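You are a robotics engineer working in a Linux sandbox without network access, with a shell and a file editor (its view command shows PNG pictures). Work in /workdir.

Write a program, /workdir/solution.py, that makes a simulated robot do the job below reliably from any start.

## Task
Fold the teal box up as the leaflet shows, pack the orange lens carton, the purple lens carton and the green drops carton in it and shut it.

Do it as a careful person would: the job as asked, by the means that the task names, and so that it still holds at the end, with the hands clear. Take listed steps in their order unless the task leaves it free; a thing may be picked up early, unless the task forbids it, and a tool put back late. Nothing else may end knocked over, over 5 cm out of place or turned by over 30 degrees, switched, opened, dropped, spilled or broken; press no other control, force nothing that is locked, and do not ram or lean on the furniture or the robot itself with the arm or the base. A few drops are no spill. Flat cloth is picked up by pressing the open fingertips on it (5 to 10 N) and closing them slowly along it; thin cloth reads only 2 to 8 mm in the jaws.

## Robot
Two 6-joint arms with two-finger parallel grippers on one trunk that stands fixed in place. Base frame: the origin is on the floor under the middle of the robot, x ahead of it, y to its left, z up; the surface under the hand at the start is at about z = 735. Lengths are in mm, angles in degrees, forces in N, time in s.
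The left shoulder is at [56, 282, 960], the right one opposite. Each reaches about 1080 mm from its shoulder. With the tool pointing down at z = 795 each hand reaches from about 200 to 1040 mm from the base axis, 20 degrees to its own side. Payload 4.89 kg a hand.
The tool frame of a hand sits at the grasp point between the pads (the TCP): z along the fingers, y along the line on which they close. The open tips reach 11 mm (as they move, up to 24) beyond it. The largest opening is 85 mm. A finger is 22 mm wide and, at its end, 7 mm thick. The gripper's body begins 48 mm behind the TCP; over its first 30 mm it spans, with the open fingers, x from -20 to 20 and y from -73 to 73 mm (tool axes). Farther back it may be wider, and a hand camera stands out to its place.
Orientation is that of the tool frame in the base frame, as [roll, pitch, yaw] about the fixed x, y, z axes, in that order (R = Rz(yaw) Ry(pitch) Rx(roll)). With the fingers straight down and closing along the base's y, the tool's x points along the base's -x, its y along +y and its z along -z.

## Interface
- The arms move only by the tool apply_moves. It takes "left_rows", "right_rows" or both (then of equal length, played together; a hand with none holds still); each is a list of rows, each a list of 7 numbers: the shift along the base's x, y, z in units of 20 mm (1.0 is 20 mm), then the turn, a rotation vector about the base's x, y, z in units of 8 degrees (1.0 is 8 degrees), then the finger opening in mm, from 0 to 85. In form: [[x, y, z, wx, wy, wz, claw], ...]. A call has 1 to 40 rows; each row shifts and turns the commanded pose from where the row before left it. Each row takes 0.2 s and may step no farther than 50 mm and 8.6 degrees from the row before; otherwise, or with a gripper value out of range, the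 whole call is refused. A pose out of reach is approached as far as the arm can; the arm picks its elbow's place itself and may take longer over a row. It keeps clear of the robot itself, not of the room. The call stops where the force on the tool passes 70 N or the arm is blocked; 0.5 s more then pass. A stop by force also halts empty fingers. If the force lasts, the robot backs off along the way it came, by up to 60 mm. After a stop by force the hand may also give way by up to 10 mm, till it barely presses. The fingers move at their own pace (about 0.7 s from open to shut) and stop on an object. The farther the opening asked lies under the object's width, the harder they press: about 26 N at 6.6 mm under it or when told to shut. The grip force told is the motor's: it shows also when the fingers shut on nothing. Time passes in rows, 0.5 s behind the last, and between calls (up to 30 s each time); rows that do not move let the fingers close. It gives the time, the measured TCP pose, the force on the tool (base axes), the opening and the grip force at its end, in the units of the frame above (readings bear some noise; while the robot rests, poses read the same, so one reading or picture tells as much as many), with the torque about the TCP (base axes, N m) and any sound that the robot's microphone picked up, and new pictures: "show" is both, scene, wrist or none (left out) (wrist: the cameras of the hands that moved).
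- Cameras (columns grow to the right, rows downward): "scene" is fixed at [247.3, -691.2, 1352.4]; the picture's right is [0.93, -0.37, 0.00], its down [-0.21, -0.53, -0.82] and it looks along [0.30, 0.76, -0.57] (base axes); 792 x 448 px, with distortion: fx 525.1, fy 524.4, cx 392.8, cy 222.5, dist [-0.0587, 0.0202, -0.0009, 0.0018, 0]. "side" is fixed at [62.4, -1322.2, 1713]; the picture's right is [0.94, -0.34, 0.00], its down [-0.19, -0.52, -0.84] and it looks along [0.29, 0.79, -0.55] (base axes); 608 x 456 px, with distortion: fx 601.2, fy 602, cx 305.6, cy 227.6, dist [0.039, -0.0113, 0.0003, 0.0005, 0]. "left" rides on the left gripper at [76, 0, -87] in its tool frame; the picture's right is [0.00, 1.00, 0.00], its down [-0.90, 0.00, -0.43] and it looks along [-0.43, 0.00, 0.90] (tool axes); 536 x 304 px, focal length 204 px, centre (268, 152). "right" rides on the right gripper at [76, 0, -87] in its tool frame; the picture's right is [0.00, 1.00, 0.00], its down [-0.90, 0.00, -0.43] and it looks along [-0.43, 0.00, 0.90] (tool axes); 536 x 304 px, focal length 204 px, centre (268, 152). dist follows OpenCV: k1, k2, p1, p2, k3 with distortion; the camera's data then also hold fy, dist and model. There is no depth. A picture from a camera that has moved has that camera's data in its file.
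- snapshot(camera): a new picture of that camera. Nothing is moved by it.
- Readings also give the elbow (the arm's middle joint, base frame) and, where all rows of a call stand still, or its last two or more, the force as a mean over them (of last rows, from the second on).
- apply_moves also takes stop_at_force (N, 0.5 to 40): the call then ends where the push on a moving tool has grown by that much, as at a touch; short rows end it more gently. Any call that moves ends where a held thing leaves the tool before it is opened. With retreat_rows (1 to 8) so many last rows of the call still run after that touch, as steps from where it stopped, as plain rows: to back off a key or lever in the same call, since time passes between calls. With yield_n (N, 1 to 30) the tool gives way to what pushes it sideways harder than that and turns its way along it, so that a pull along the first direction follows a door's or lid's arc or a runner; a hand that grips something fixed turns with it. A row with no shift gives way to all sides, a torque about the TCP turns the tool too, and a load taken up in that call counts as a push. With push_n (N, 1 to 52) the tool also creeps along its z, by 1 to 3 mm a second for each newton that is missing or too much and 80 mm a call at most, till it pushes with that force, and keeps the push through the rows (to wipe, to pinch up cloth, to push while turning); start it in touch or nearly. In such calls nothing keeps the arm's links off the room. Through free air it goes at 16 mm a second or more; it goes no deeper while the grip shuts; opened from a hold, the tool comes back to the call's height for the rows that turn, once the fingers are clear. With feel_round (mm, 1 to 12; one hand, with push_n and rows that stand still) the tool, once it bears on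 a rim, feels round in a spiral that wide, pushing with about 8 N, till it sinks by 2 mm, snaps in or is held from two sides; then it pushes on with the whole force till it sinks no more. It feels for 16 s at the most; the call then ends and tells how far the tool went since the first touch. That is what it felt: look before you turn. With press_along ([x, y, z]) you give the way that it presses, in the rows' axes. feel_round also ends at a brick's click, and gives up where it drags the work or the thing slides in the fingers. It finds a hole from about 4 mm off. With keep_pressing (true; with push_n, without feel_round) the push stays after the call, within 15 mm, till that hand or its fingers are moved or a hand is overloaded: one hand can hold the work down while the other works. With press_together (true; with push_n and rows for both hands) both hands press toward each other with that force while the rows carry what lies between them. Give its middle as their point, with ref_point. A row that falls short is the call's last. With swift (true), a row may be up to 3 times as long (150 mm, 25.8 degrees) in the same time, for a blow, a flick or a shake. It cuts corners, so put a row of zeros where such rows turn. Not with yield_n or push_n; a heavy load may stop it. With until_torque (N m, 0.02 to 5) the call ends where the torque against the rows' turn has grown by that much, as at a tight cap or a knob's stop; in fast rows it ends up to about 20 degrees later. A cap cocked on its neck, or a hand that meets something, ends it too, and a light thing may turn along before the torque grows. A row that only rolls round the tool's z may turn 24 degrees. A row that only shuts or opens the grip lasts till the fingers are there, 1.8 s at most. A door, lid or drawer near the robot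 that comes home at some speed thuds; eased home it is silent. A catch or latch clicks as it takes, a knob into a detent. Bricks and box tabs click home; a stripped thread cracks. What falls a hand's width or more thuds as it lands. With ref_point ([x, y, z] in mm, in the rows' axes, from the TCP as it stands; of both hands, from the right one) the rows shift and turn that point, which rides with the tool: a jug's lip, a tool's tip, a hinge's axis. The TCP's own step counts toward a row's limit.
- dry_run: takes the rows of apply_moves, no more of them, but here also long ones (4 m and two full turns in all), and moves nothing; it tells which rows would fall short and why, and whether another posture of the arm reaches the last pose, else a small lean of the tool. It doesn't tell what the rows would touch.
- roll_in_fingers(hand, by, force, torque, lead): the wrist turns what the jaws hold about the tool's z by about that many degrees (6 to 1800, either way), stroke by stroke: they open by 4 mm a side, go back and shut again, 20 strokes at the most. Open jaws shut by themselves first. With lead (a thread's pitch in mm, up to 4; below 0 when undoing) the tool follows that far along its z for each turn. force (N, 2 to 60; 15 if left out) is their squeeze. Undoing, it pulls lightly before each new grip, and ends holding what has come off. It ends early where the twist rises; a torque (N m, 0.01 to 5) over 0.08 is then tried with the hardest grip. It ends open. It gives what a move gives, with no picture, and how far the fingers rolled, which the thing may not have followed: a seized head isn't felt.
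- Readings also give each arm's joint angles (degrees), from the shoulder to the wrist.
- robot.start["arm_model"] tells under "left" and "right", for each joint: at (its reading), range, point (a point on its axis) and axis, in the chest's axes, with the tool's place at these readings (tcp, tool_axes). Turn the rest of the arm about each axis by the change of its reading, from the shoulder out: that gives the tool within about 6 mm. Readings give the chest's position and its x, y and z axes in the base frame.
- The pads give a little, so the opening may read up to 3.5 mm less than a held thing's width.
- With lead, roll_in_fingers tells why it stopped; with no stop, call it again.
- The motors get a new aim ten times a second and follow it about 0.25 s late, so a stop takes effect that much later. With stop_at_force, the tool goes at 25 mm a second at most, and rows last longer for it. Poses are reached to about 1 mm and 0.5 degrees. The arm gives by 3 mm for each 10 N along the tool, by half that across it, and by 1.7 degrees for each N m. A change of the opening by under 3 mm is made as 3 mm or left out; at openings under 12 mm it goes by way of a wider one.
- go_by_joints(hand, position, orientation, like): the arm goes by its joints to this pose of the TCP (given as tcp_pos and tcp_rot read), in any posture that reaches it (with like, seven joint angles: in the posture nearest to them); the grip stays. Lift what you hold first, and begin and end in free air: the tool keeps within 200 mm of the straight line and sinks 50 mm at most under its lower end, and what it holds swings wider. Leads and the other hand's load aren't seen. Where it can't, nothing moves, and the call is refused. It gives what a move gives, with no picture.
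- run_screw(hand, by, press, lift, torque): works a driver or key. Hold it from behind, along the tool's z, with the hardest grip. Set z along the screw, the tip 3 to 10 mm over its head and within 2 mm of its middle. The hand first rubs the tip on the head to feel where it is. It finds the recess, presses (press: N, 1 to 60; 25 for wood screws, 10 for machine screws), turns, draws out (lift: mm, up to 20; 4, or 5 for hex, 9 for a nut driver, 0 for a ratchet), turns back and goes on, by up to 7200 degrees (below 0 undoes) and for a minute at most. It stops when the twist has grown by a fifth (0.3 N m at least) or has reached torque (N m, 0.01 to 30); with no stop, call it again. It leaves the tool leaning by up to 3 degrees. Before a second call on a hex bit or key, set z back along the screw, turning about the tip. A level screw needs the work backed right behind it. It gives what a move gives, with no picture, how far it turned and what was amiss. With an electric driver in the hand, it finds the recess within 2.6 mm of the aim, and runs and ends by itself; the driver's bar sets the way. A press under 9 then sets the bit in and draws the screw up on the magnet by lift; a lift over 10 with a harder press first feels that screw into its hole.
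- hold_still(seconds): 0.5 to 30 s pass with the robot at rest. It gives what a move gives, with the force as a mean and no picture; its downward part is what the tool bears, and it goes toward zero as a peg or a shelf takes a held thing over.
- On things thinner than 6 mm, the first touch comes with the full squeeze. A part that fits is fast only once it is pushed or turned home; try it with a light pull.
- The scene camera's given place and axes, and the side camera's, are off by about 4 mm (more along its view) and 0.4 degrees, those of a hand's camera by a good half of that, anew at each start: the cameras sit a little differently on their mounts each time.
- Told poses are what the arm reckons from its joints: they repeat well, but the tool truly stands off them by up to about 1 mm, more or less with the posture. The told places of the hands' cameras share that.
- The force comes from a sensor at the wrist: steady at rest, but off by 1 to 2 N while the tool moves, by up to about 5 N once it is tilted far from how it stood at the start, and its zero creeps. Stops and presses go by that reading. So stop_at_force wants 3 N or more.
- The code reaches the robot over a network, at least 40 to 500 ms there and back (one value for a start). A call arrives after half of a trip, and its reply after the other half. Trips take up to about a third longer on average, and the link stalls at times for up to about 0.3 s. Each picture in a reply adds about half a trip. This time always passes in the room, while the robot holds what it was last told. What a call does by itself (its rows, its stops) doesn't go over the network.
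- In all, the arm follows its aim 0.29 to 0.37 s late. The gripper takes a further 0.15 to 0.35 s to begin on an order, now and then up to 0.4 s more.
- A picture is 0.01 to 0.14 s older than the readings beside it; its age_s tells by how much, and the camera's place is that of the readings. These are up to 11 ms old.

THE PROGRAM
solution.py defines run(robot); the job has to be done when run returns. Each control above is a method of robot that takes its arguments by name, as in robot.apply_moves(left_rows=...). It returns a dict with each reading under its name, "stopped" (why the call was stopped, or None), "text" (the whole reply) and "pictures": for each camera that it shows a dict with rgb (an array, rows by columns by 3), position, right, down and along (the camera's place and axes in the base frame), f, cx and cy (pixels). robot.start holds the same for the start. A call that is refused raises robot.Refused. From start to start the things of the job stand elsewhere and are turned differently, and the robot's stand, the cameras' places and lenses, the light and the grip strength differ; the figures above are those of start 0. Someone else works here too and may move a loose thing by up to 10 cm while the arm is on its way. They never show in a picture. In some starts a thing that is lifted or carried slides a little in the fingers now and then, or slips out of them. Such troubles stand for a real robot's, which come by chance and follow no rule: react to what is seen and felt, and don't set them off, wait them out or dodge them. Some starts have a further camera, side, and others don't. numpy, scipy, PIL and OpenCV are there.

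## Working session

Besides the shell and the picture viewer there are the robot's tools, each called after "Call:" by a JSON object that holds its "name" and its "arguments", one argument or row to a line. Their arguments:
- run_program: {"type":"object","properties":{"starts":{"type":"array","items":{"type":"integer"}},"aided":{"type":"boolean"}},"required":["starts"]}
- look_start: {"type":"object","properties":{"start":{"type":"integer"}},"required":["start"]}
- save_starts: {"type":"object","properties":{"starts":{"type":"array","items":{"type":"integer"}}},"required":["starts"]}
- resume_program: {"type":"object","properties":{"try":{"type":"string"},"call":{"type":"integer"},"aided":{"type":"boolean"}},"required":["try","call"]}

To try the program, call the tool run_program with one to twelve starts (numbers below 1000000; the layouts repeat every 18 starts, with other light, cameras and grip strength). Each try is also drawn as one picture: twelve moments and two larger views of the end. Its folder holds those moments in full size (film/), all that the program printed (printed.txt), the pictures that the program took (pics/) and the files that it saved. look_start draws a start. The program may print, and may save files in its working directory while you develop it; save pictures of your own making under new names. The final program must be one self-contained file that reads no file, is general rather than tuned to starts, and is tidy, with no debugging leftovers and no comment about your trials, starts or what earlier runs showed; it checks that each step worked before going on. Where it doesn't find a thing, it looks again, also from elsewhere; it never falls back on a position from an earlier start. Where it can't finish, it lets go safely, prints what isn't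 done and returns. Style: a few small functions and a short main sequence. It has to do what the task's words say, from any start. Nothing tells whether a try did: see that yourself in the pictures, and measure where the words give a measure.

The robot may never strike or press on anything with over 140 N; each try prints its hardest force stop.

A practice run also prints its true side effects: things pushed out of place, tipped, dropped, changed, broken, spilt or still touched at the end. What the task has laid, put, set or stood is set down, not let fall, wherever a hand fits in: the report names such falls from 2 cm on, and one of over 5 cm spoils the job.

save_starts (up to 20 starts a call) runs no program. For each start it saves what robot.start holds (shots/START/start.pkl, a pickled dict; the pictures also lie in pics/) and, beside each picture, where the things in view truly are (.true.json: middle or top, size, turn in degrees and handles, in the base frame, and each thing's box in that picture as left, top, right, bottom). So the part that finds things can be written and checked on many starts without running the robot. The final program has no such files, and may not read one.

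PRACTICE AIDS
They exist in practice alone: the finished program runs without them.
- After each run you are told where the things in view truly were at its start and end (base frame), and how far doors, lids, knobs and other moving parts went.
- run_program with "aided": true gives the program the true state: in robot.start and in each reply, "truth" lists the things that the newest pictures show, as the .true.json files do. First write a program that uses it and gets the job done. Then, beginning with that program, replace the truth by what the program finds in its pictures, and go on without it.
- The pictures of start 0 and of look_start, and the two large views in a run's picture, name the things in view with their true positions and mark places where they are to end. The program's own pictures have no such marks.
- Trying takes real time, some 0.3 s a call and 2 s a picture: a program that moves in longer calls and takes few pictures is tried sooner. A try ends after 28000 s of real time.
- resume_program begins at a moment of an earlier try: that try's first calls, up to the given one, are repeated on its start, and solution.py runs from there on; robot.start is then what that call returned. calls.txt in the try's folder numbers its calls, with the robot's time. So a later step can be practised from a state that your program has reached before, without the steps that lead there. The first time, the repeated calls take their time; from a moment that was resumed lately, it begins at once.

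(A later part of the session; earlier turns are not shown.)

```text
truly, at the end (base frame, mm): teal box middle [470.0, -25.0, 736.0], turned 1.0 degrees; orange lens carton middle [513.0, -43.0, 747.0], turned -90.0 degrees; teal box inside top [470.0, -23.0, 738.0], turned 1.0 degrees; purple lens carton middle [453.0, -44.0, 747.0], turned 91.0 degrees; green drops carton middle [469.0, 29.0, 747.0], turned -180.0 degrees; teal box wall top middle [471.0, -104.0, 789.0], turned to 92.0 degrees (shut 90.0, open 0.0); teal box right front ear middle [518.0, -103.0, 763.0], turned to 89.6 degrees (shut 90.0, open 0.0); box leaflet middle [829.0, 178.0, 868.0], turned -78.0 degrees; teal box front wall middle [471.0, -107.0, 763.0], turned to 89.5 degrees (shut 90.0, open 0.0); teal box lid flap middle [471.0, -95.0, 769.0], turned to 87.7 degrees (shut 90.0, open 0.0); teal box inner wall middle [471.0, -100.0, 763.0], turned to 87.2 degrees (shut 90.0, open 0.0); teal box left front ear middle [423.0, -104.0, 763.0], turned to 89.6 degrees (shut 90.0, open 0.0); teal box right back ear middle [516.0, 54.0, 763.0], turned to 89.5 degrees (shut 90.0, open 0.0); teal box back wall middle [468.0, 58.0, 763.0], turned to 87.6 degrees (shut 90.0, open 0.0); teal box right lid wing middle [541.0, -20.0, 770.0], turned to 90.3 degrees (shut 90.0, open 0.0); teal box lid middle [469.0, -18.0, 790.0], turned to 92.0 degrees (shut 90.0, open 0.0)
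truly, parts that move: teal box right side turns from 90 (shut) to 0 (open) degrees: -0 at the start, -0 to 144.9 on the way, 89.5 at the end; teal box right back ear turns from 90 (shut) to 0 (open) degrees: 0 at the start, -23.7 to 150.6 on the way, 89.5 at the end; teal box right front ear turns from 90 (shut) to 0 (open) degrees: -0 at the start, -23.7 to 150.6 on the way, 89.6 at the end; teal box back wall turns from 90 (shut) to 0 (open) degrees: -0 at the start, -1.2 to 90.5 on the way, 87.6 at the end; teal box front wall turns from 90 (shut) to 0 (open) degrees: -0 at the start, -0.1 to 90.5 on the way, 89.5 at the end; teal box wall top turns from 90 (shut) to 0 (open) degrees: -0 at the start, -0.1 to 93.9 on the way, 92 at the end; teal box right lid wing turns from 90 (shut) to 0 (open) degrees: 0 at the start, 0 to 160.3 on the way, 90.3 at the end; teal box left side turns from 90 (shut) to 0 (open) degrees: -0 at the start, -0 to 143.9 on the way, 89.4 at the end
Could not pack the cartons: the orange lens carton slipped
Could not pack the cartons: it is out of reach
Could not pack the cartons: the purple lens carton slipped
done

start 45: the program ran to its end; ended at 1208 s after 431 calls; force stops 0; side effects: none; picture: runs/050_start45/film.png
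truly, at the start (base frame, mm): teal box middle [460.0, 81.0, 736.0], turned -21.0 degrees; orange lens carton middle [416.0, -291.0, 744.0], turned 68.0 degrees; teal box inside top [460.0, 83.0, 738.0], turned -21.0 degrees; purple lens carton middle [543.0, -221.0, 744.0], turned -90.0 degrees; green drops carton middle [640.0, -127.0, 744.0], turned -50.0 degrees; teal box right back ear middle [594.0, 145.0, 736.0], turned to 0.0 degrees (shut 90.0, open 0.0); teal box back wall middle [498.0, 182.0, 736.0], turned to -0.0 degrees (shut 90.0, open 0.0); teal box right side middle [556.0, 45.0, 736.0], turned to -0.0 degrees (shut 90.0, open 0.0); teal box right lid wing middle [622.0, 249.0, 736.0], turned to 0.0 degrees (shut 90.0, open 0.0); teal box lid middle [534.0, 279.0, 736.0], turned to 0.0 degrees (shut 90.0, open 0.0); teal box left back ear middle [401.0, 218.0, 736.0], turned to 0.0 degrees (shut 90.0, open 0.0); teal box left side middle [363.0, 117.0, 736.0], turned to -0.0 degrees (shut 90.0, open 0.0); teal box right front ear middle [518.0, -56.0, 736.0], turned to -0.0 degrees (shut 90.0, open 0.0); teal box front wall middle [422.0, -20.0, 736.0], turned to -0.0 degrees (shut 90.0, open 0.0); box leaflet middle [835.0, 227.0, 868.0], turned -103.0 degrees; teal box left lid wing middle [449.0, 314.0, 736.0], turned to 0.0 degrees (shut 90.0, open 0.0)
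truly, at the end (base frame, mm): teal box middle [468.0, -33.0, 736.0], turned 0.0 degrees; orange lens carton middle [511.0, -52.0, 747.0], turned 88.0 degrees; teal box inside top [468.0, -32.0, 738.0], turned 0.0 degrees; box leaflet middle [822.0, 265.0, 868.0], turned -108.0 degrees; teal box wall top middle [468.0, -112.0, 789.0], turned to 92.7 degrees (shut 90.0, open 0.0); teal box right front ear middle [515.0, -112.0, 763.0], turned to 89.6 degrees (shut 90.0, open 0.0); teal box front wall middle [468.0, -115.0, 763.0], turned to 89.5 degrees (shut 90.0, open 0.0); teal box lid flap middle [468.0, -104.0, 769.0], turned to 87.8 degrees (shut 90.0, open 0.0); teal box inner wall middle [468.0, -108.0, 763.0], turned to 86.5 degrees (shut 90.0, open 0.0); teal box left front ear middle [420.0, -112.0, 763.0], turned to 89.6 degrees (shut 90.0, open 0.0); teal box right back ear middle [516.0, 45.0, 763.0], turned to 89.5 degrees (shut 90.0, open 0.0); teal box right lid wing middle [540.0, -30.0, 770.0], turned to 90.6 degrees (shut 90.0, open 0.0); teal box lid middle [468.0, -26.0, 790.0], turned to 91.9 degrees (shut 90.0, open 0.0); teal box right side middle [545.0, -34.0, 763.0], turned to 89.5 degrees (shut 90.0, open 0.0); teal box back wall middle [468.0, 49.0, 763.0], turned to 87.6 degrees (shut 90.0, open 0.0); teal box left back ear middle [421.0, 45.0, 763.0], turned to 89.5 degrees (shut 90.0, open 0.0)
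truly, parts that move: teal box right back ear turns from 90 (shut) to 0 (open) degrees: 0 at the start, -27.3 to 150.6 on the way, 89.5 at the end; teal box back wall turns from 90 (shut) to 0 (open) degrees: -0 at the start, -1.2 to 90.5 on the way, 87.6 at the end; teal box right side turns from 90 (shut) to 0 (open) degrees: -0 at the start, -0 to 146.3 on the way, 89.5 at the end; teal box right lid wing turns from 90 (shut) to 0 (open) degrees: 0 at the start, 0 to 160.5 on the way, 90.6 at the end; teal box lid turns from 90 (shut) to 0 (open) degrees: 0 at the start, -0.6 to 91.9 on the way, 91.9 at the end; teal box left back ear turns from 90 (shut) to 0 (open) degrees: 0 at the start, -17.9 to 150.9 on the way, 89.5 at the end; teal box left side turns from 90 (shut) to 0 (open) degrees: -0 at the start, -0 to 142.7 on the way, 89.5 at the end; teal box right front ear turns from 90 (shut) to 0 (open) degrees: -0 at the start, -27.4 to 150.4 on the way, 89.6 at the end
Could not pack the cartons: the green drops carton slipped
Could not pack the cartons: the orange lens carton slipped
done

start 46: the program ran to its end; ended at 1414 s after 480 calls; force stops 0; side effects: none; picture: runs/050_start46/film.png
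truly, at the start (base frame, mm): teal box middle [429.0, 249.0, 736.0], turned -24.0 degrees; orange lens carton middle [327.0, -17.0, 744.0], turned -29.0 degrees; teal box inside top [429.0, 251.0, 738.0], turned -24.0 degrees; purple lens carton middle [403.0, -130.0, 744.0], turned 170.0 degrees; green drops carton middle [525.0, -46.0, 744.0], turned 3.0 degrees; teal box lid middle [514.0, 442.0, 736.0], turned to 0.0 degrees (shut 90.0, open 0.0); teal box back wall middle [473.0, 348.0, 736.0], turned to -0.0 degrees (shut 90.0, open 0.0); teal box right lid wing middle [600.0, 408.0, 736.0], turned to 0.0 degrees (shut 90.0, open 0.0); teal box right back ear middle [566.0, 306.0, 736.0], turned to 0.0 degrees (shut 90.0, open 0.0); teal box left lid wing middle [431.0, 483.0, 736.0], turned to 0.0 degrees (shut 90.0, open 0.0); teal box lid flap middle [554.0, 532.0, 736.0], turned to 0.0 degrees (shut 90.0, open 0.0); teal box left back ear middle [378.0, 389.0, 736.0], turned to 0.0 degrees (shut 90.0, open 0.0); teal box right side middle [523.0, 207.0, 736.0], turned to -0.0 degrees (shut 90.0, open 0.0); teal box left side middle [334.0, 291.0, 736.0], turned to -0.0 degrees (shut 90.0, open 0.0); box leaflet middle [809.0, 210.0, 868.0], turned -85.0 degrees; teal box front wall middle [385.0, 150.0, 736.0], turned to -0.0 degrees (shut 90.0, open 0.0)
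truly, at the end (base frame, mm): teal box middle [467.0, -45.0, 736.0], turned 0.0 degrees; orange lens carton middle [512.0, -63.0, 747.0], turned 88.0 degrees; teal box inside top [467.0, -43.0, 738.0], turned 0.0 degrees; purple lens carton middle [449.0, -63.0, 747.0], turned 90.0 degrees; green drops carton middle [467.0, 9.0, 747.0], turned 0.0 degrees; box leaflet middle [809.0, 210.0, 868.0], turned -85.0 degrees; teal box wall top middle [467.0, -123.0, 789.0], turned to 91.9 degrees (shut 90.0, open 0.0); teal box right front ear middle [515.0, -123.0, 763.0], turned to 89.6 degrees (shut 90.0, open 0.0); teal box front wall middle [467.0, -126.0, 763.0], turned to 89.5 degrees (shut 90.0, open 0.0); teal box lid flap middle [467.0, -115.0, 767.0], turned to 87.2 degrees (shut 90.0, open 0.0); teal box inner wall middle [467.0, -119.0, 763.0], turned to 87.4 degrees (shut 90.0, open 0.0); teal box left front ear middle [420.0, -123.0, 763.0], turned to 89.6 degrees (shut 90.0, open 0.0); teal box right lid wing middle [539.0, -41.0, 769.0], turned to 90.0 degrees (shut 90.0, open 0.0); teal box lid middle [467.0, -38.0, 789.0], turned to 92.5 degrees (shut 90.0, open 0.0); teal box right side middle [544.0, -45.0, 763.0], turned to 89.5 degrees (shut 90.0, open 0.0); teal box right back ear middle [515.0, 34.0, 763.0], turned to 89.5 degrees (shut 90.0, open 0.0)
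truly, parts that move: teal box lid turns from 90 (shut) to 0 (open) degrees: 0 at the start, -1.4 to 92.5 on the way, 92.5 at the end; teal box back wall turns from 90 (shut) to 0 (open) degrees: -0 at the start, -1.2 to 90.5 on the way, 87.6 at the end; teal box right lid wing turns from 90 (shut) to 0 (open) degrees: 0 at the start, 0 to 160.3 on the way, 90 at the end; teal box right back ear turns from 90 (shut) to 0 (open) degrees: 0 at the start, -22.8 to 150.5 on the way, 89.5 at the end; teal box left lid wing turns from 90 (shut) to 0 (open) degrees: 0 at the start, 0 to 160 on the way, 93.7 at the end; teal box lid flap turns from 90 (shut) to 0 (open) degrees: 0 at the start, 0 to 101.3 on the way, 87.2 at the end; teal box left back ear turns from 90 (shut) to 0 (open) degrees: 0 at the start, -26.3 to 151.4 on the way, 89.5 at the end; teal box right side turns from 90 (shut) to 0 (open) degrees: -0 at the start, -0 to 144.7 on the way, 89.5 at the end
Could not pack the cartons: the green drops carton slipped
Could not pack the cartons: the purple lens carton slipped
done

start 48: the program ran to its end; ended at 1727 s after 582 calls; force stops 0; side effects: none; picture: runs/050_start48/film.png
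truly, at the start (base frame, mm): teal box middle [605.0, 62.0, 736.0], turned 3.0 degrees; orange lens carton middle [423.0, -286.0, 744.0], turned 70.0 degrees; teal box inside top [605.0, 63.0, 738.0], turned 3.0 degrees; purple lens carton middle [370.0, -64.0, 744.0], turned -173.0 degrees; green drops carton middle [571.0, -217.0, 744.0], turned 127.0 degrees; teal box right back ear middle [701.0, 175.0, 736.0], turned to 0.0 degrees (shut 90.0, open 0.0); teal box back wall middle [598.0, 170.0, 736.0], turned to -0.0 degrees (shut 90.0, open 0.0); teal box right lid wing middle [685.0, 281.0, 736.0], turned to 0.0 degrees (shut 90.0, open 0.0); teal box lid middle [593.0, 273.0, 736.0], turned to 0.0 degrees (shut 90.0, open 0.0); box leaflet middle [885.0, 165.0, 868.0], turned -102.0 degrees; teal box right side middle [708.0, 68.0, 736.0], turned to -0.0 degrees (shut 90.0, open 0.0); teal box left back ear middle [496.0, 163.0, 736.0], turned to 0.0 degrees (shut 90.0, open 0.0); teal box left lid wing middle [500.0, 271.0, 736.0], turned to 0.0 degrees (shut 90.0, open 0.0); teal box lid flap middle [587.0, 371.0, 736.0], turned to 0.0 degrees (shut 90.0, open 0.0); teal box left side middle [502.0, 56.0, 736.0], turned to -0.0 degrees (shut 90.0, open 0.0); teal box right front ear middle [714.0, -40.0, 736.0], turned to -0.0 degrees (shut 90.0, open 0.0)
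truly, at the end (base frame, mm): teal box middle [493.0, -25.0, 736.0], turned -1.0 degrees; orange lens carton middle [531.0, -45.0, 747.0], turned -92.0 degrees; teal box inside top [493.0, -23.0, 738.0], turned -1.0 degrees; purple lens carton middle [487.0, -41.0, 747.0], turned -92.0 degrees; green drops carton middle [492.0, 29.0, 747.0], turned -1.0 degrees; teal box lid flap middle [497.0, 221.0, 882.0], turned to 55.2 degrees (shut 90.0, open 0.0); teal box left lid wing middle [426.0, 153.0, 832.0], turned to 94.1 degrees (shut 90.0, open 0.0); teal box lid middle [496.0, 161.0, 814.0], turned to -0.5 degrees (shut 90.0, open 0.0); teal box right lid wing middle [568.0, 150.0, 833.0], turned to 90.6 degrees (shut 90.0, open 0.0)
truly, parts that move: teal box right back ear turns from 90 (shut) to 0 (open) degrees: 0 at the start, -29.7 to 150.3 on the way, 88.1 at the end; teal box back wall turns from 90 (shut) to 0 (open) degrees: -0 at the start, -1.3 to 86.7 on the way, 37 at the end; teal box right lid wing turns from 90 (shut) to 0 (open) degrees: 0 at the start, 0 to 158.6 on the way, 90.6 at the end; teal box lid turns from 90 (shut) to 0 (open) degrees: 0 at the start, -0.5 to 1.6 on the way, -0.5 at the end; teal box right side turns from 90 (shut) to 0 (open) degrees: -0 at the start, -0 to 147.4 on the way, 89.6 at the end; teal box left back ear turns from 90 (shut) to 0 (open) degrees: 0 at the start, -21.8 to 151.3 on the way, 88.7 at the end; teal box left lid wing turns from 90 (shut) to 0 (open) degrees: 0 at the start, 0 to 159.3 on the way, 94.1 at the end; teal box lid flap turns from 90 (shut) to 0 (open) degrees: 0 at the start, 0 to 99.6 on the way, 55.2 at the end
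Could not make room for the box: the green drops carton slipped
Could not pack the cartons: the green drops carton slipped
Could not pack the cartons: the orange lens carton slipped
Could not pack the cartons: the purple lens carton slipped
Could not pack the cartons: the purple lens carton was not where it had been seen
Could not pack the cartons: the box and the cartons were not all found
Not done: pack the cartons

start 51: the program ran to its end; ended at 1752 s after 598 calls; force stops 0; side effects: none; picture: runs/050_start51/film.png
truly, at the start (base frame, mm): teal box middle [647.0, 108.0, 736.0], turned -15.0 degrees; orange lens carton middle [370.0, -140.0, 744.0], turned 115.0 degrees; teal box inside top [648.0, 110.0, 738.0], turned -15.0 degrees; purple lens carton middle [593.0, -312.0, 744.0], turned 22.0 degrees; green drops carton middle [484.0, -177.0, 744.0], turned 162.0 degrees; teal box left back ear middle [576.0, 239.0, 736.0], turned to 0.0 degrees (shut 90.0, open 0.0); teal box left side middle [548.0, 135.0, 736.0], turned to -0.0 degrees (shut 90.0, open 0.0); teal box back wall middle [676.0, 213.0, 736.0], turned to -0.0 degrees (shut 90.0, open 0.0); teal box left lid wing middle [614.0, 339.0, 736.0], turned to 0.0 degrees (shut 90.0, open 0.0); teal box lid middle [702.0, 312.0, 736.0], turned to 0.0 degrees (shut 90.0, open 0.0); teal box left front ear middle [520.0, 31.0, 736.0], turned to -0.0 degrees (shut 90.0, open 0.0); teal box right back ear middle [775.0, 185.0, 736.0], turned to 0.0 degrees (shut 90.0, open 0.0); teal box front wall middle [619.0, 3.0, 736.0], turned to -0.0 degrees (shut 90.0, open 0.0); teal box right side middle [747.0, 81.0, 736.0], turned to -0.0 degrees (shut 90.0, open 0.0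); teal box wall top middle [611.0, -25.0, 736.0], turned to -0.0 degrees (shut 90.0, open 0.0); teal box right lid wing middle [793.0, 291.0, 736.0], turned to 0.0 degrees (shut 90.0, open 0.0)
truly, at the end (base frame, mm): teal box middle [463.0, 2.0, 736.0], turned -11.0 degrees; orange lens carton middle [767.0, -171.0, 744.0], turned -179.0 degrees; teal box inside top [463.0, 4.0, 738.0], turned -11.0 degrees; purple lens carton middle [605.0, -389.0, 744.0], turned 89.0 degrees; green drops carton middle [493.0, 46.0, 747.0], turned -12.0 degrees; box leaflet middle [941.0, 88.0, 868.0], turned -95.0 degrees; teal box right side middle [537.0, -12.0, 763.0], turned to 91.4 degrees (shut 90.0, open 0.0); teal box right front ear middle [494.0, -84.0, 762.0], turned to 89.6 degrees (shut 90.0, open 0.0); teal box lid flap middle [509.0, 250.0, 875.0], turned to 54.2 degrees (shut 90.0, open 0.0); teal box right back ear middle [523.0, 71.0, 762.0], turned to 87.9 degrees (shut 90.0, open 0.0); teal box wall top middle [448.0, -75.0, 789.0], turned to 92.7 degrees (shut 90.0, open 0.0); teal box inner wall middle [449.0, -71.0, 763.0], turned to 86.5 degrees (shut 90.0, open 0.0); teal box front wall middle [448.0, -79.0, 763.0], turned to 89.5 degrees (shut 90.0, open 0.0); teal box right lid wing middle [566.0, 165.0, 829.0], turned to 90.2 degrees (shut 90.0, open 0.0); teal box left lid wing middle [426.0, 191.0, 829.0], turned to 95.1 degrees (shut 90.0, open 0.0); teal box back wall middle [481.0, 104.0, 752.0], turned to 35.1 degrees (shut 90.0, open 0.0)
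truly, parts that move: teal box left back ear turns from 90 (shut) to 0 (open) degrees: 0 at the start, -24.8 to 151.5 on the way, 88.7 at the end; teal box left side turns from 90 (shut) to 0 (open) degrees: -0 at the start, -0 to 145.4 on the way, 89.5 at the end; teal box back wall turns from 90 (shut) to 0 (open) degrees: -0 at the start, -1.2 to 88.4 on the way, 35.1 at the end; teal box left lid wing turns from 90 (shut) to 0 (open) degrees: 0 at the start, 0 to 160.8 on the way, 95.1 at the end; teal box lid turns from 90 (shut) to 0 (open) degrees: 0 at the start, -0.9 to 0.5 on the way, -0.9 at the end; teal box left front ear turns from 90 (shut) to 0 (open) degrees: -0 at the start, -24.9 to 151.5 on the way, 89.6 at the end; teal box right back ear turns from 90 (shut) to 0 (open) degrees: 0 at the start, -27.5 to 150.6 on the way, 87.9 at the end; teal box front wall turns from 90 (shut) to 0 (open) degrees: -0 at the start, -0 to 90.5 on the way, 89.5 at the end
Could not pack the cartons: the orange lens carton slipped
EXCEPTION  apply_moves
    if r['t'] > LIMIT: raise RuntimeError('time limit')
                       ^^^^^^^^^^^^^^^^^^^^^^^^^^^^^^^^
RuntimeError: time limit

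start 52: the program ran to its end; ended at 1752 s after 580 calls; force stops 0; side effects: none; picture: runs/050_start52/film.png
truly, at the start (base frame, mm): teal box middle [455.0, 111.0, 736.0], turned 35.0 degrees; orange lens carton middle [367.0, -116.0, 744.0], turned 65.0 degrees; teal box inside top [454.0, 113.0, 738.0], turned 35.0 degrees; purple lens carton middle [496.0, -182.0, 744.0], turned 40.0 degrees; green drops carton middle [694.0, -63.0, 744.0], turned 176.0 degrees; teal box right side middle [539.0, 171.0, 736.0], turned to -0.0 degrees (shut 90.0, open 0.0); teal box right back ear middle [477.0, 258.0, 736.0], turned to 0.0 degrees (shut 90.0, open 0.0); teal box right front ear middle [601.0, 83.0, 736.0], turned to -0.0 degrees (shut 90.0, open 0.0); teal box back wall middle [392.0, 200.0, 736.0], turned to -0.0 degrees (shut 90.0, open 0.0); teal box front wall middle [517.0, 23.0, 736.0], turned to -0.0 degrees (shut 90.0, open 0.0); teal box wall top middle [534.0, -2.0, 736.0], turned to -0.0 degrees (shut 90.0, open 0.0); teal box inner wall middle [551.0, -26.0, 736.0], turned to -0.0 degrees (shut 90.0, open 0.0); teal box left side middle [370.0, 52.0, 736.0], turned to -0.0 degrees (shut 90.0, open 0.0); teal box right lid wing middle [407.0, 340.0, 736.0], turned to 0.0 degrees (shut 90.0, open 0.0); teal box left back ear middle [309.0, 140.0, 736.0], turned to 0.0 degrees (shut 90.0, open 0.0); teal box lid middle [333.0, 284.0, 736.0], turned to -0.0 degrees (shut 90.0, open 0.0)
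truly, at the end (base frame, mm): teal box middle [499.0, -25.0, 736.0], turned 1.0 degrees; orange lens carton middle [542.0, -43.0, 747.0], turned 88.0 degrees; teal box inside top [499.0, -23.0, 738.0], turned 1.0 degrees; purple lens carton middle [771.0, -49.0, 744.0], turned 0.0 degrees; green drops carton middle [499.0, 29.0, 747.0], turned 0.0 degrees; teal box right side middle [576.0, -24.0, 763.0], turned to 89.5 degrees (shut 90.0, open 0.0); teal box right front ear middle [547.0, -103.0, 763.0], turned to 89.6 degrees (shut 90.0, open 0.0); teal box wall top middle [500.0, -103.0, 789.0], turned to 92.7 degrees (shut 90.0, open 0.0); teal box front wall middle [500.0, -107.0, 763.0], turned to 89.5 degrees (shut 90.0, open 0.0); teal box inner wall middle [500.0, -100.0, 763.0], turned to 86.5 degrees (shut 90.0, open 0.0); teal box right back ear middle [546.0, 55.0, 763.0], turned to 88.2 degrees (shut 90.0, open 0.0); teal box lid flap middle [497.0, 215.0, 888.0], turned to 54.8 degrees (shut 90.0, open 0.0); teal box right lid wing middle [569.0, 148.0, 836.0], turned to 90.2 degrees (shut 90.0, open 0.0); box leaflet middle [873.0, 239.0, 868.0], turned -107.0 degrees; teal box left front ear middle [453.0, -104.0, 763.0], turned to 89.6 degrees (shut 90.0, open 0.0); teal box back wall middle [498.0, 77.0, 753.0], turned to 39.1 degrees (shut 90.0, open 0.0)
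truly, parts that move: teal box right side turns from 90 (shut) to 0 (open) degrees: -0 at the start, -0 to 145.9 on the way, 89.5 at the end; teal box right back ear turns from 90 (shut) to 0 (open) degrees: 0 at the start, -26.3 to 150.4 on the way, 88.2 at the end; teal box right front ear turns from 90 (shut) to 0 (open) degrees: -0 at the start, -26.4 to 151.5 on the way, 89.6 at the end; teal box back wall turns from 90 (shut) to 0 (open) degrees: -0 at the start, -1.5 to 88.7 on the way, 39.1 at the end; teal box front wall turns from 90 (shut) to 0 (open) degrees: -0 at the start, -0 to 90.5 on the way, 89.5 at the end; teal box wall top turns from 90 (shut) to 0 (open) degrees: -0 at the start, -0.1 to 94.5 on the way, 92.7 at the end; teal box inner wall turns from 90 (shut) to 0 (open) degrees: -0 at the start, -0 to 125.6 on the way, 86.5 at the end; teal box left side turns from 90 (shut) to 0 (open) degrees: -0 at the start, -0 to 144.7 on the way, 89.6 at the end
Could not make room for the box: the purple lens carton slipped
Could not make room for the box: there is no room to fold the box
Could not pack the cartons: the orange lens carton slipped
Could not pack the cartons: the purple lens carton slipped
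Could not pack the cartons: it is out of reach
Could not pack the cartons: it is out of reach
EXCEPTION  apply_moves
    if r['t'] > LIMIT: raise RuntimeError('time limit')
                       ^^^^^^^^^^^^^^^^^^^^^^^^^^^^^^^^
RuntimeError: time limit

start 53: the program ran to its end; ended at 1213 s after 387 calls; force stops 0; side effects: lenses left was dropped, not set down; picture: runs/050_start53/film.png
truly, at the start (base frame, mm): teal box middle [743.0, 220.0, 736.0], turned -174.0 degrees; orange lens carton middle [625.0, -198.0, 744.0], turned 32.0 degrees; teal box inside top [743.0, 218.0, 738.0], turned -174.0 degrees; purple lens carton middle [807.0, -258.0, 744.0], turned -165.0 degrees; green drops carton middle [599.0, -75.0, 744.0], turned -170.0 degrees; teal box right side middle [641.0, 209.0, 736.0], turned to -0.0 degrees (shut 90.0, open 0.0); teal box right back ear middle [652.0, 102.0, 736.0], turned to 0.0 degrees (shut 90.0, open 0.0); teal box right front ear middle [629.0, 316.0, 736.0], turned to -0.0 degrees (shut 90.0, open 0.0); teal box lid flap middle [776.0, -88.0, 736.0], turned to 0.0 degrees (shut 90.0, open 0.0); teal box back wall middle [755.0, 112.0, 736.0], turned to -0.0 degrees (shut 90.0, open 0.0); teal box right lid wing middle [674.0, -3.0, 736.0], turned to 0.0 degrees (shut 90.0, open 0.0); teal box front wall middle [732.0, 328.0, 736.0], turned to -0.0 degrees (shut 90.0, open 0.0); teal box wall top middle [729.0, 358.0, 736.0], turned to -0.0 degrees (shut 90.0, open 0.0); teal box inner wall middle [726.0, 387.0, 736.0], turned to -0.0 degrees (shut 90.0, open 0.0); teal box lid middle [765.0, 10.0, 736.0], turned to 0.0 degrees (shut 90.0, open 0.0); teal box left side middle [846.0, 231.0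, 736.0], turned to -0.0 degrees (shut 90.0, open 0.0)
truly, at the end (base frame, mm): teal box middle [710.0, 85.0, 736.0], turned -180.0 degrees; orange lens carton middle [705.0, 6.0, 783.0], turned -86.0 degrees; teal box inside top [710.0, 84.0, 738.0], turned -180.0 degrees; purple lens carton middle [790.0, -419.0, 744.0], turned -90.0 degrees; green drops carton middle [733.0, 35.0, 747.0], turned 178.0 degrees
truly, parts that move: teal box right side turns from 90 (shut) to 0 (open) degrees: -0 at the start, -0 to 146.2 on the way, 89.3 at the end; teal box right back ear turns from 90 (shut) to 0 (open) degrees: 0 at the start, -26.9 to 151.2 on the way, 88.1 at the end; teal box right front ear turns from 90 (shut) to 0 (open) degrees: -0 at the start, -26.9 to 151.2 on the way, 89.6 at the end; teal box lid flap turns from 90 (shut) to 0 (open) degrees: 0 at the start, 0 to 98.6 on the way, 54.3 at the end; teal box back wall turns from 90 (shut) to 0 (open) degrees: -0 at the start, -1.4 to 87.8 on the way, 35.3 at the end; teal box right lid wing turns from 90 (shut) to 0 (open) degrees: 0 at the start, 0 to 159.8 on the way, 89.5 at the end; teal box front wall turns from 90 (shut) to 0 (open) degrees: -0 at the start, -0 to 90.5 on the way, 89.5 at the end; teal box wall top turns from 90 (shut) to 0 (open) degrees: -0 at the start, -0.2 to 92.7 on the way, 90.8 at the end
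Could not pack the cartons: the green drops carton slipped
Could not pack the cartons: the orange lens carton slipped
Could not pack the cartons: it is out of reach
Could not pack the cartons: it is out of reach
Could not pack the cartons: it is out of reach
Not done: pack the cartons
```

```bash
cd /workdir; ls; wc -l src/*.py; ls runs | tail -30; cat rb.sh; cat brief.sh; cat dev.py
```

```text
__pycache__
brief.sh
build.py
dev.py
dev2.py
dev3.py
ed.py
harness.py
last.sh
mock.py
mont.py
pics
rb.sh
runs
shots
solution.py
src
start0
tl.py
v
  187 src/a_model.py
  215 src/b_vision.py
   73 src/c_place.py
  143 src/d_rig.py
  279 src/e_find.py
  338 src/f_fold.py
 1235 total
046_start21
046_start25
046_start26
046_start30
046_start35
047_start21
047_start22
047_start23
047_start24
047_start26
047_start27
047_start28
047_start29
047_start31
047_start32
047_start34
048_start24
049_start24
050_start36
050_start37
050_start38
050_start39
050_start40
050_start43
050_start45
050_start46
050_start48
050_start51
050_start52
050_start53
# compact log of packing and retrieving
sed -E 's/ (LBE|RBE|LFE|RFE|LS|RS|FW|IW|WT|LLW|RLW|LF)=[0-9]+//g; s/ [op]\[[0-9-]+, [0-9-]+, 744\]-?[0-9]+( |$)/ /g; s/ [op]\[[0-9-]+, [0-9-]+, 744\]-?[0-9]+( |$)/ /g; s/\.0([],  ])/\1/g; s/  +/ /g; s/^([0-9]+) t[0-9]+/\1/' $1/log.txt | grep -v "travel<\|lift_off<\|withdraw\|survey:\|fit_box\|pick:\|carry:\|carton [gop] " | awk '/SNAP|^ >/{k=$0; sub(/^[0-9]* SNAP [a-z]*|^ >/,"",k); sub(/BW=[0-9]*/,"",k); if(k==last) next; last=k} {print}' | cut -c1-${2:-150}
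# usage: brief.sh <run dir> [from-pattern]  -- compact log
cat $1/log.txt | awk -v p="${2:-=====}" '$0~p{f=1} f' | sed -E 's/ [opg]\[[0-9-]+, [0-9-]+, 744\]-?[0-9]+//g; s/ (LBE|RBE|LFE|RFE|LS|RS)=(8[6-9]|9[0-2])//g; s/\.0([],  ])/\1/g; s/  +/ /g' | grep -v "travel<\|lift_off<\|withdraw\|<pin\|<feel" | cut -c1-${3:-190}

LIMIT = 1750
_carry, _move, DROP = carry, Hand.move, {'left': 2, 'now': None, 'done': set()}
def carry(rig, hand, carton, goal, bottom=0.0):
    if 'rng' not in DROP:
        DROP['rng'] = np.random.default_rng(int(abs(rig.box[0] * 1000))); DROP['done'].add(CARTONS[DROP['rng'].integers(4) % 3])
    if bottom and carton not in DROP['done']:
        DROP['done'].add(carton); DROP['now'] = (goal, DROP['rng'].uniform(25, 150), carton)
    _carry(rig, hand, carton, goal, bottom)
def move(self, poses, **k):
    if DROP['now'] and len(poses) > 4:
        goal, d, carton = DROP['now']; DROP['now'] = None
        i = int(np.argmin([abs(np.linalg.norm(p.place[:2] - goal[:2]) - d) for p in poses]))
        log('### DROP', carton.name, relative(np.r_[poses[i].place[:2], 0], self.rig.box)[:2])
        poses = poses[:i] + [p._replace(opening=carton.size[1] + 4) for p in poses[i:]]
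    return _move(self, poses, **k)
Hand.move = move
```

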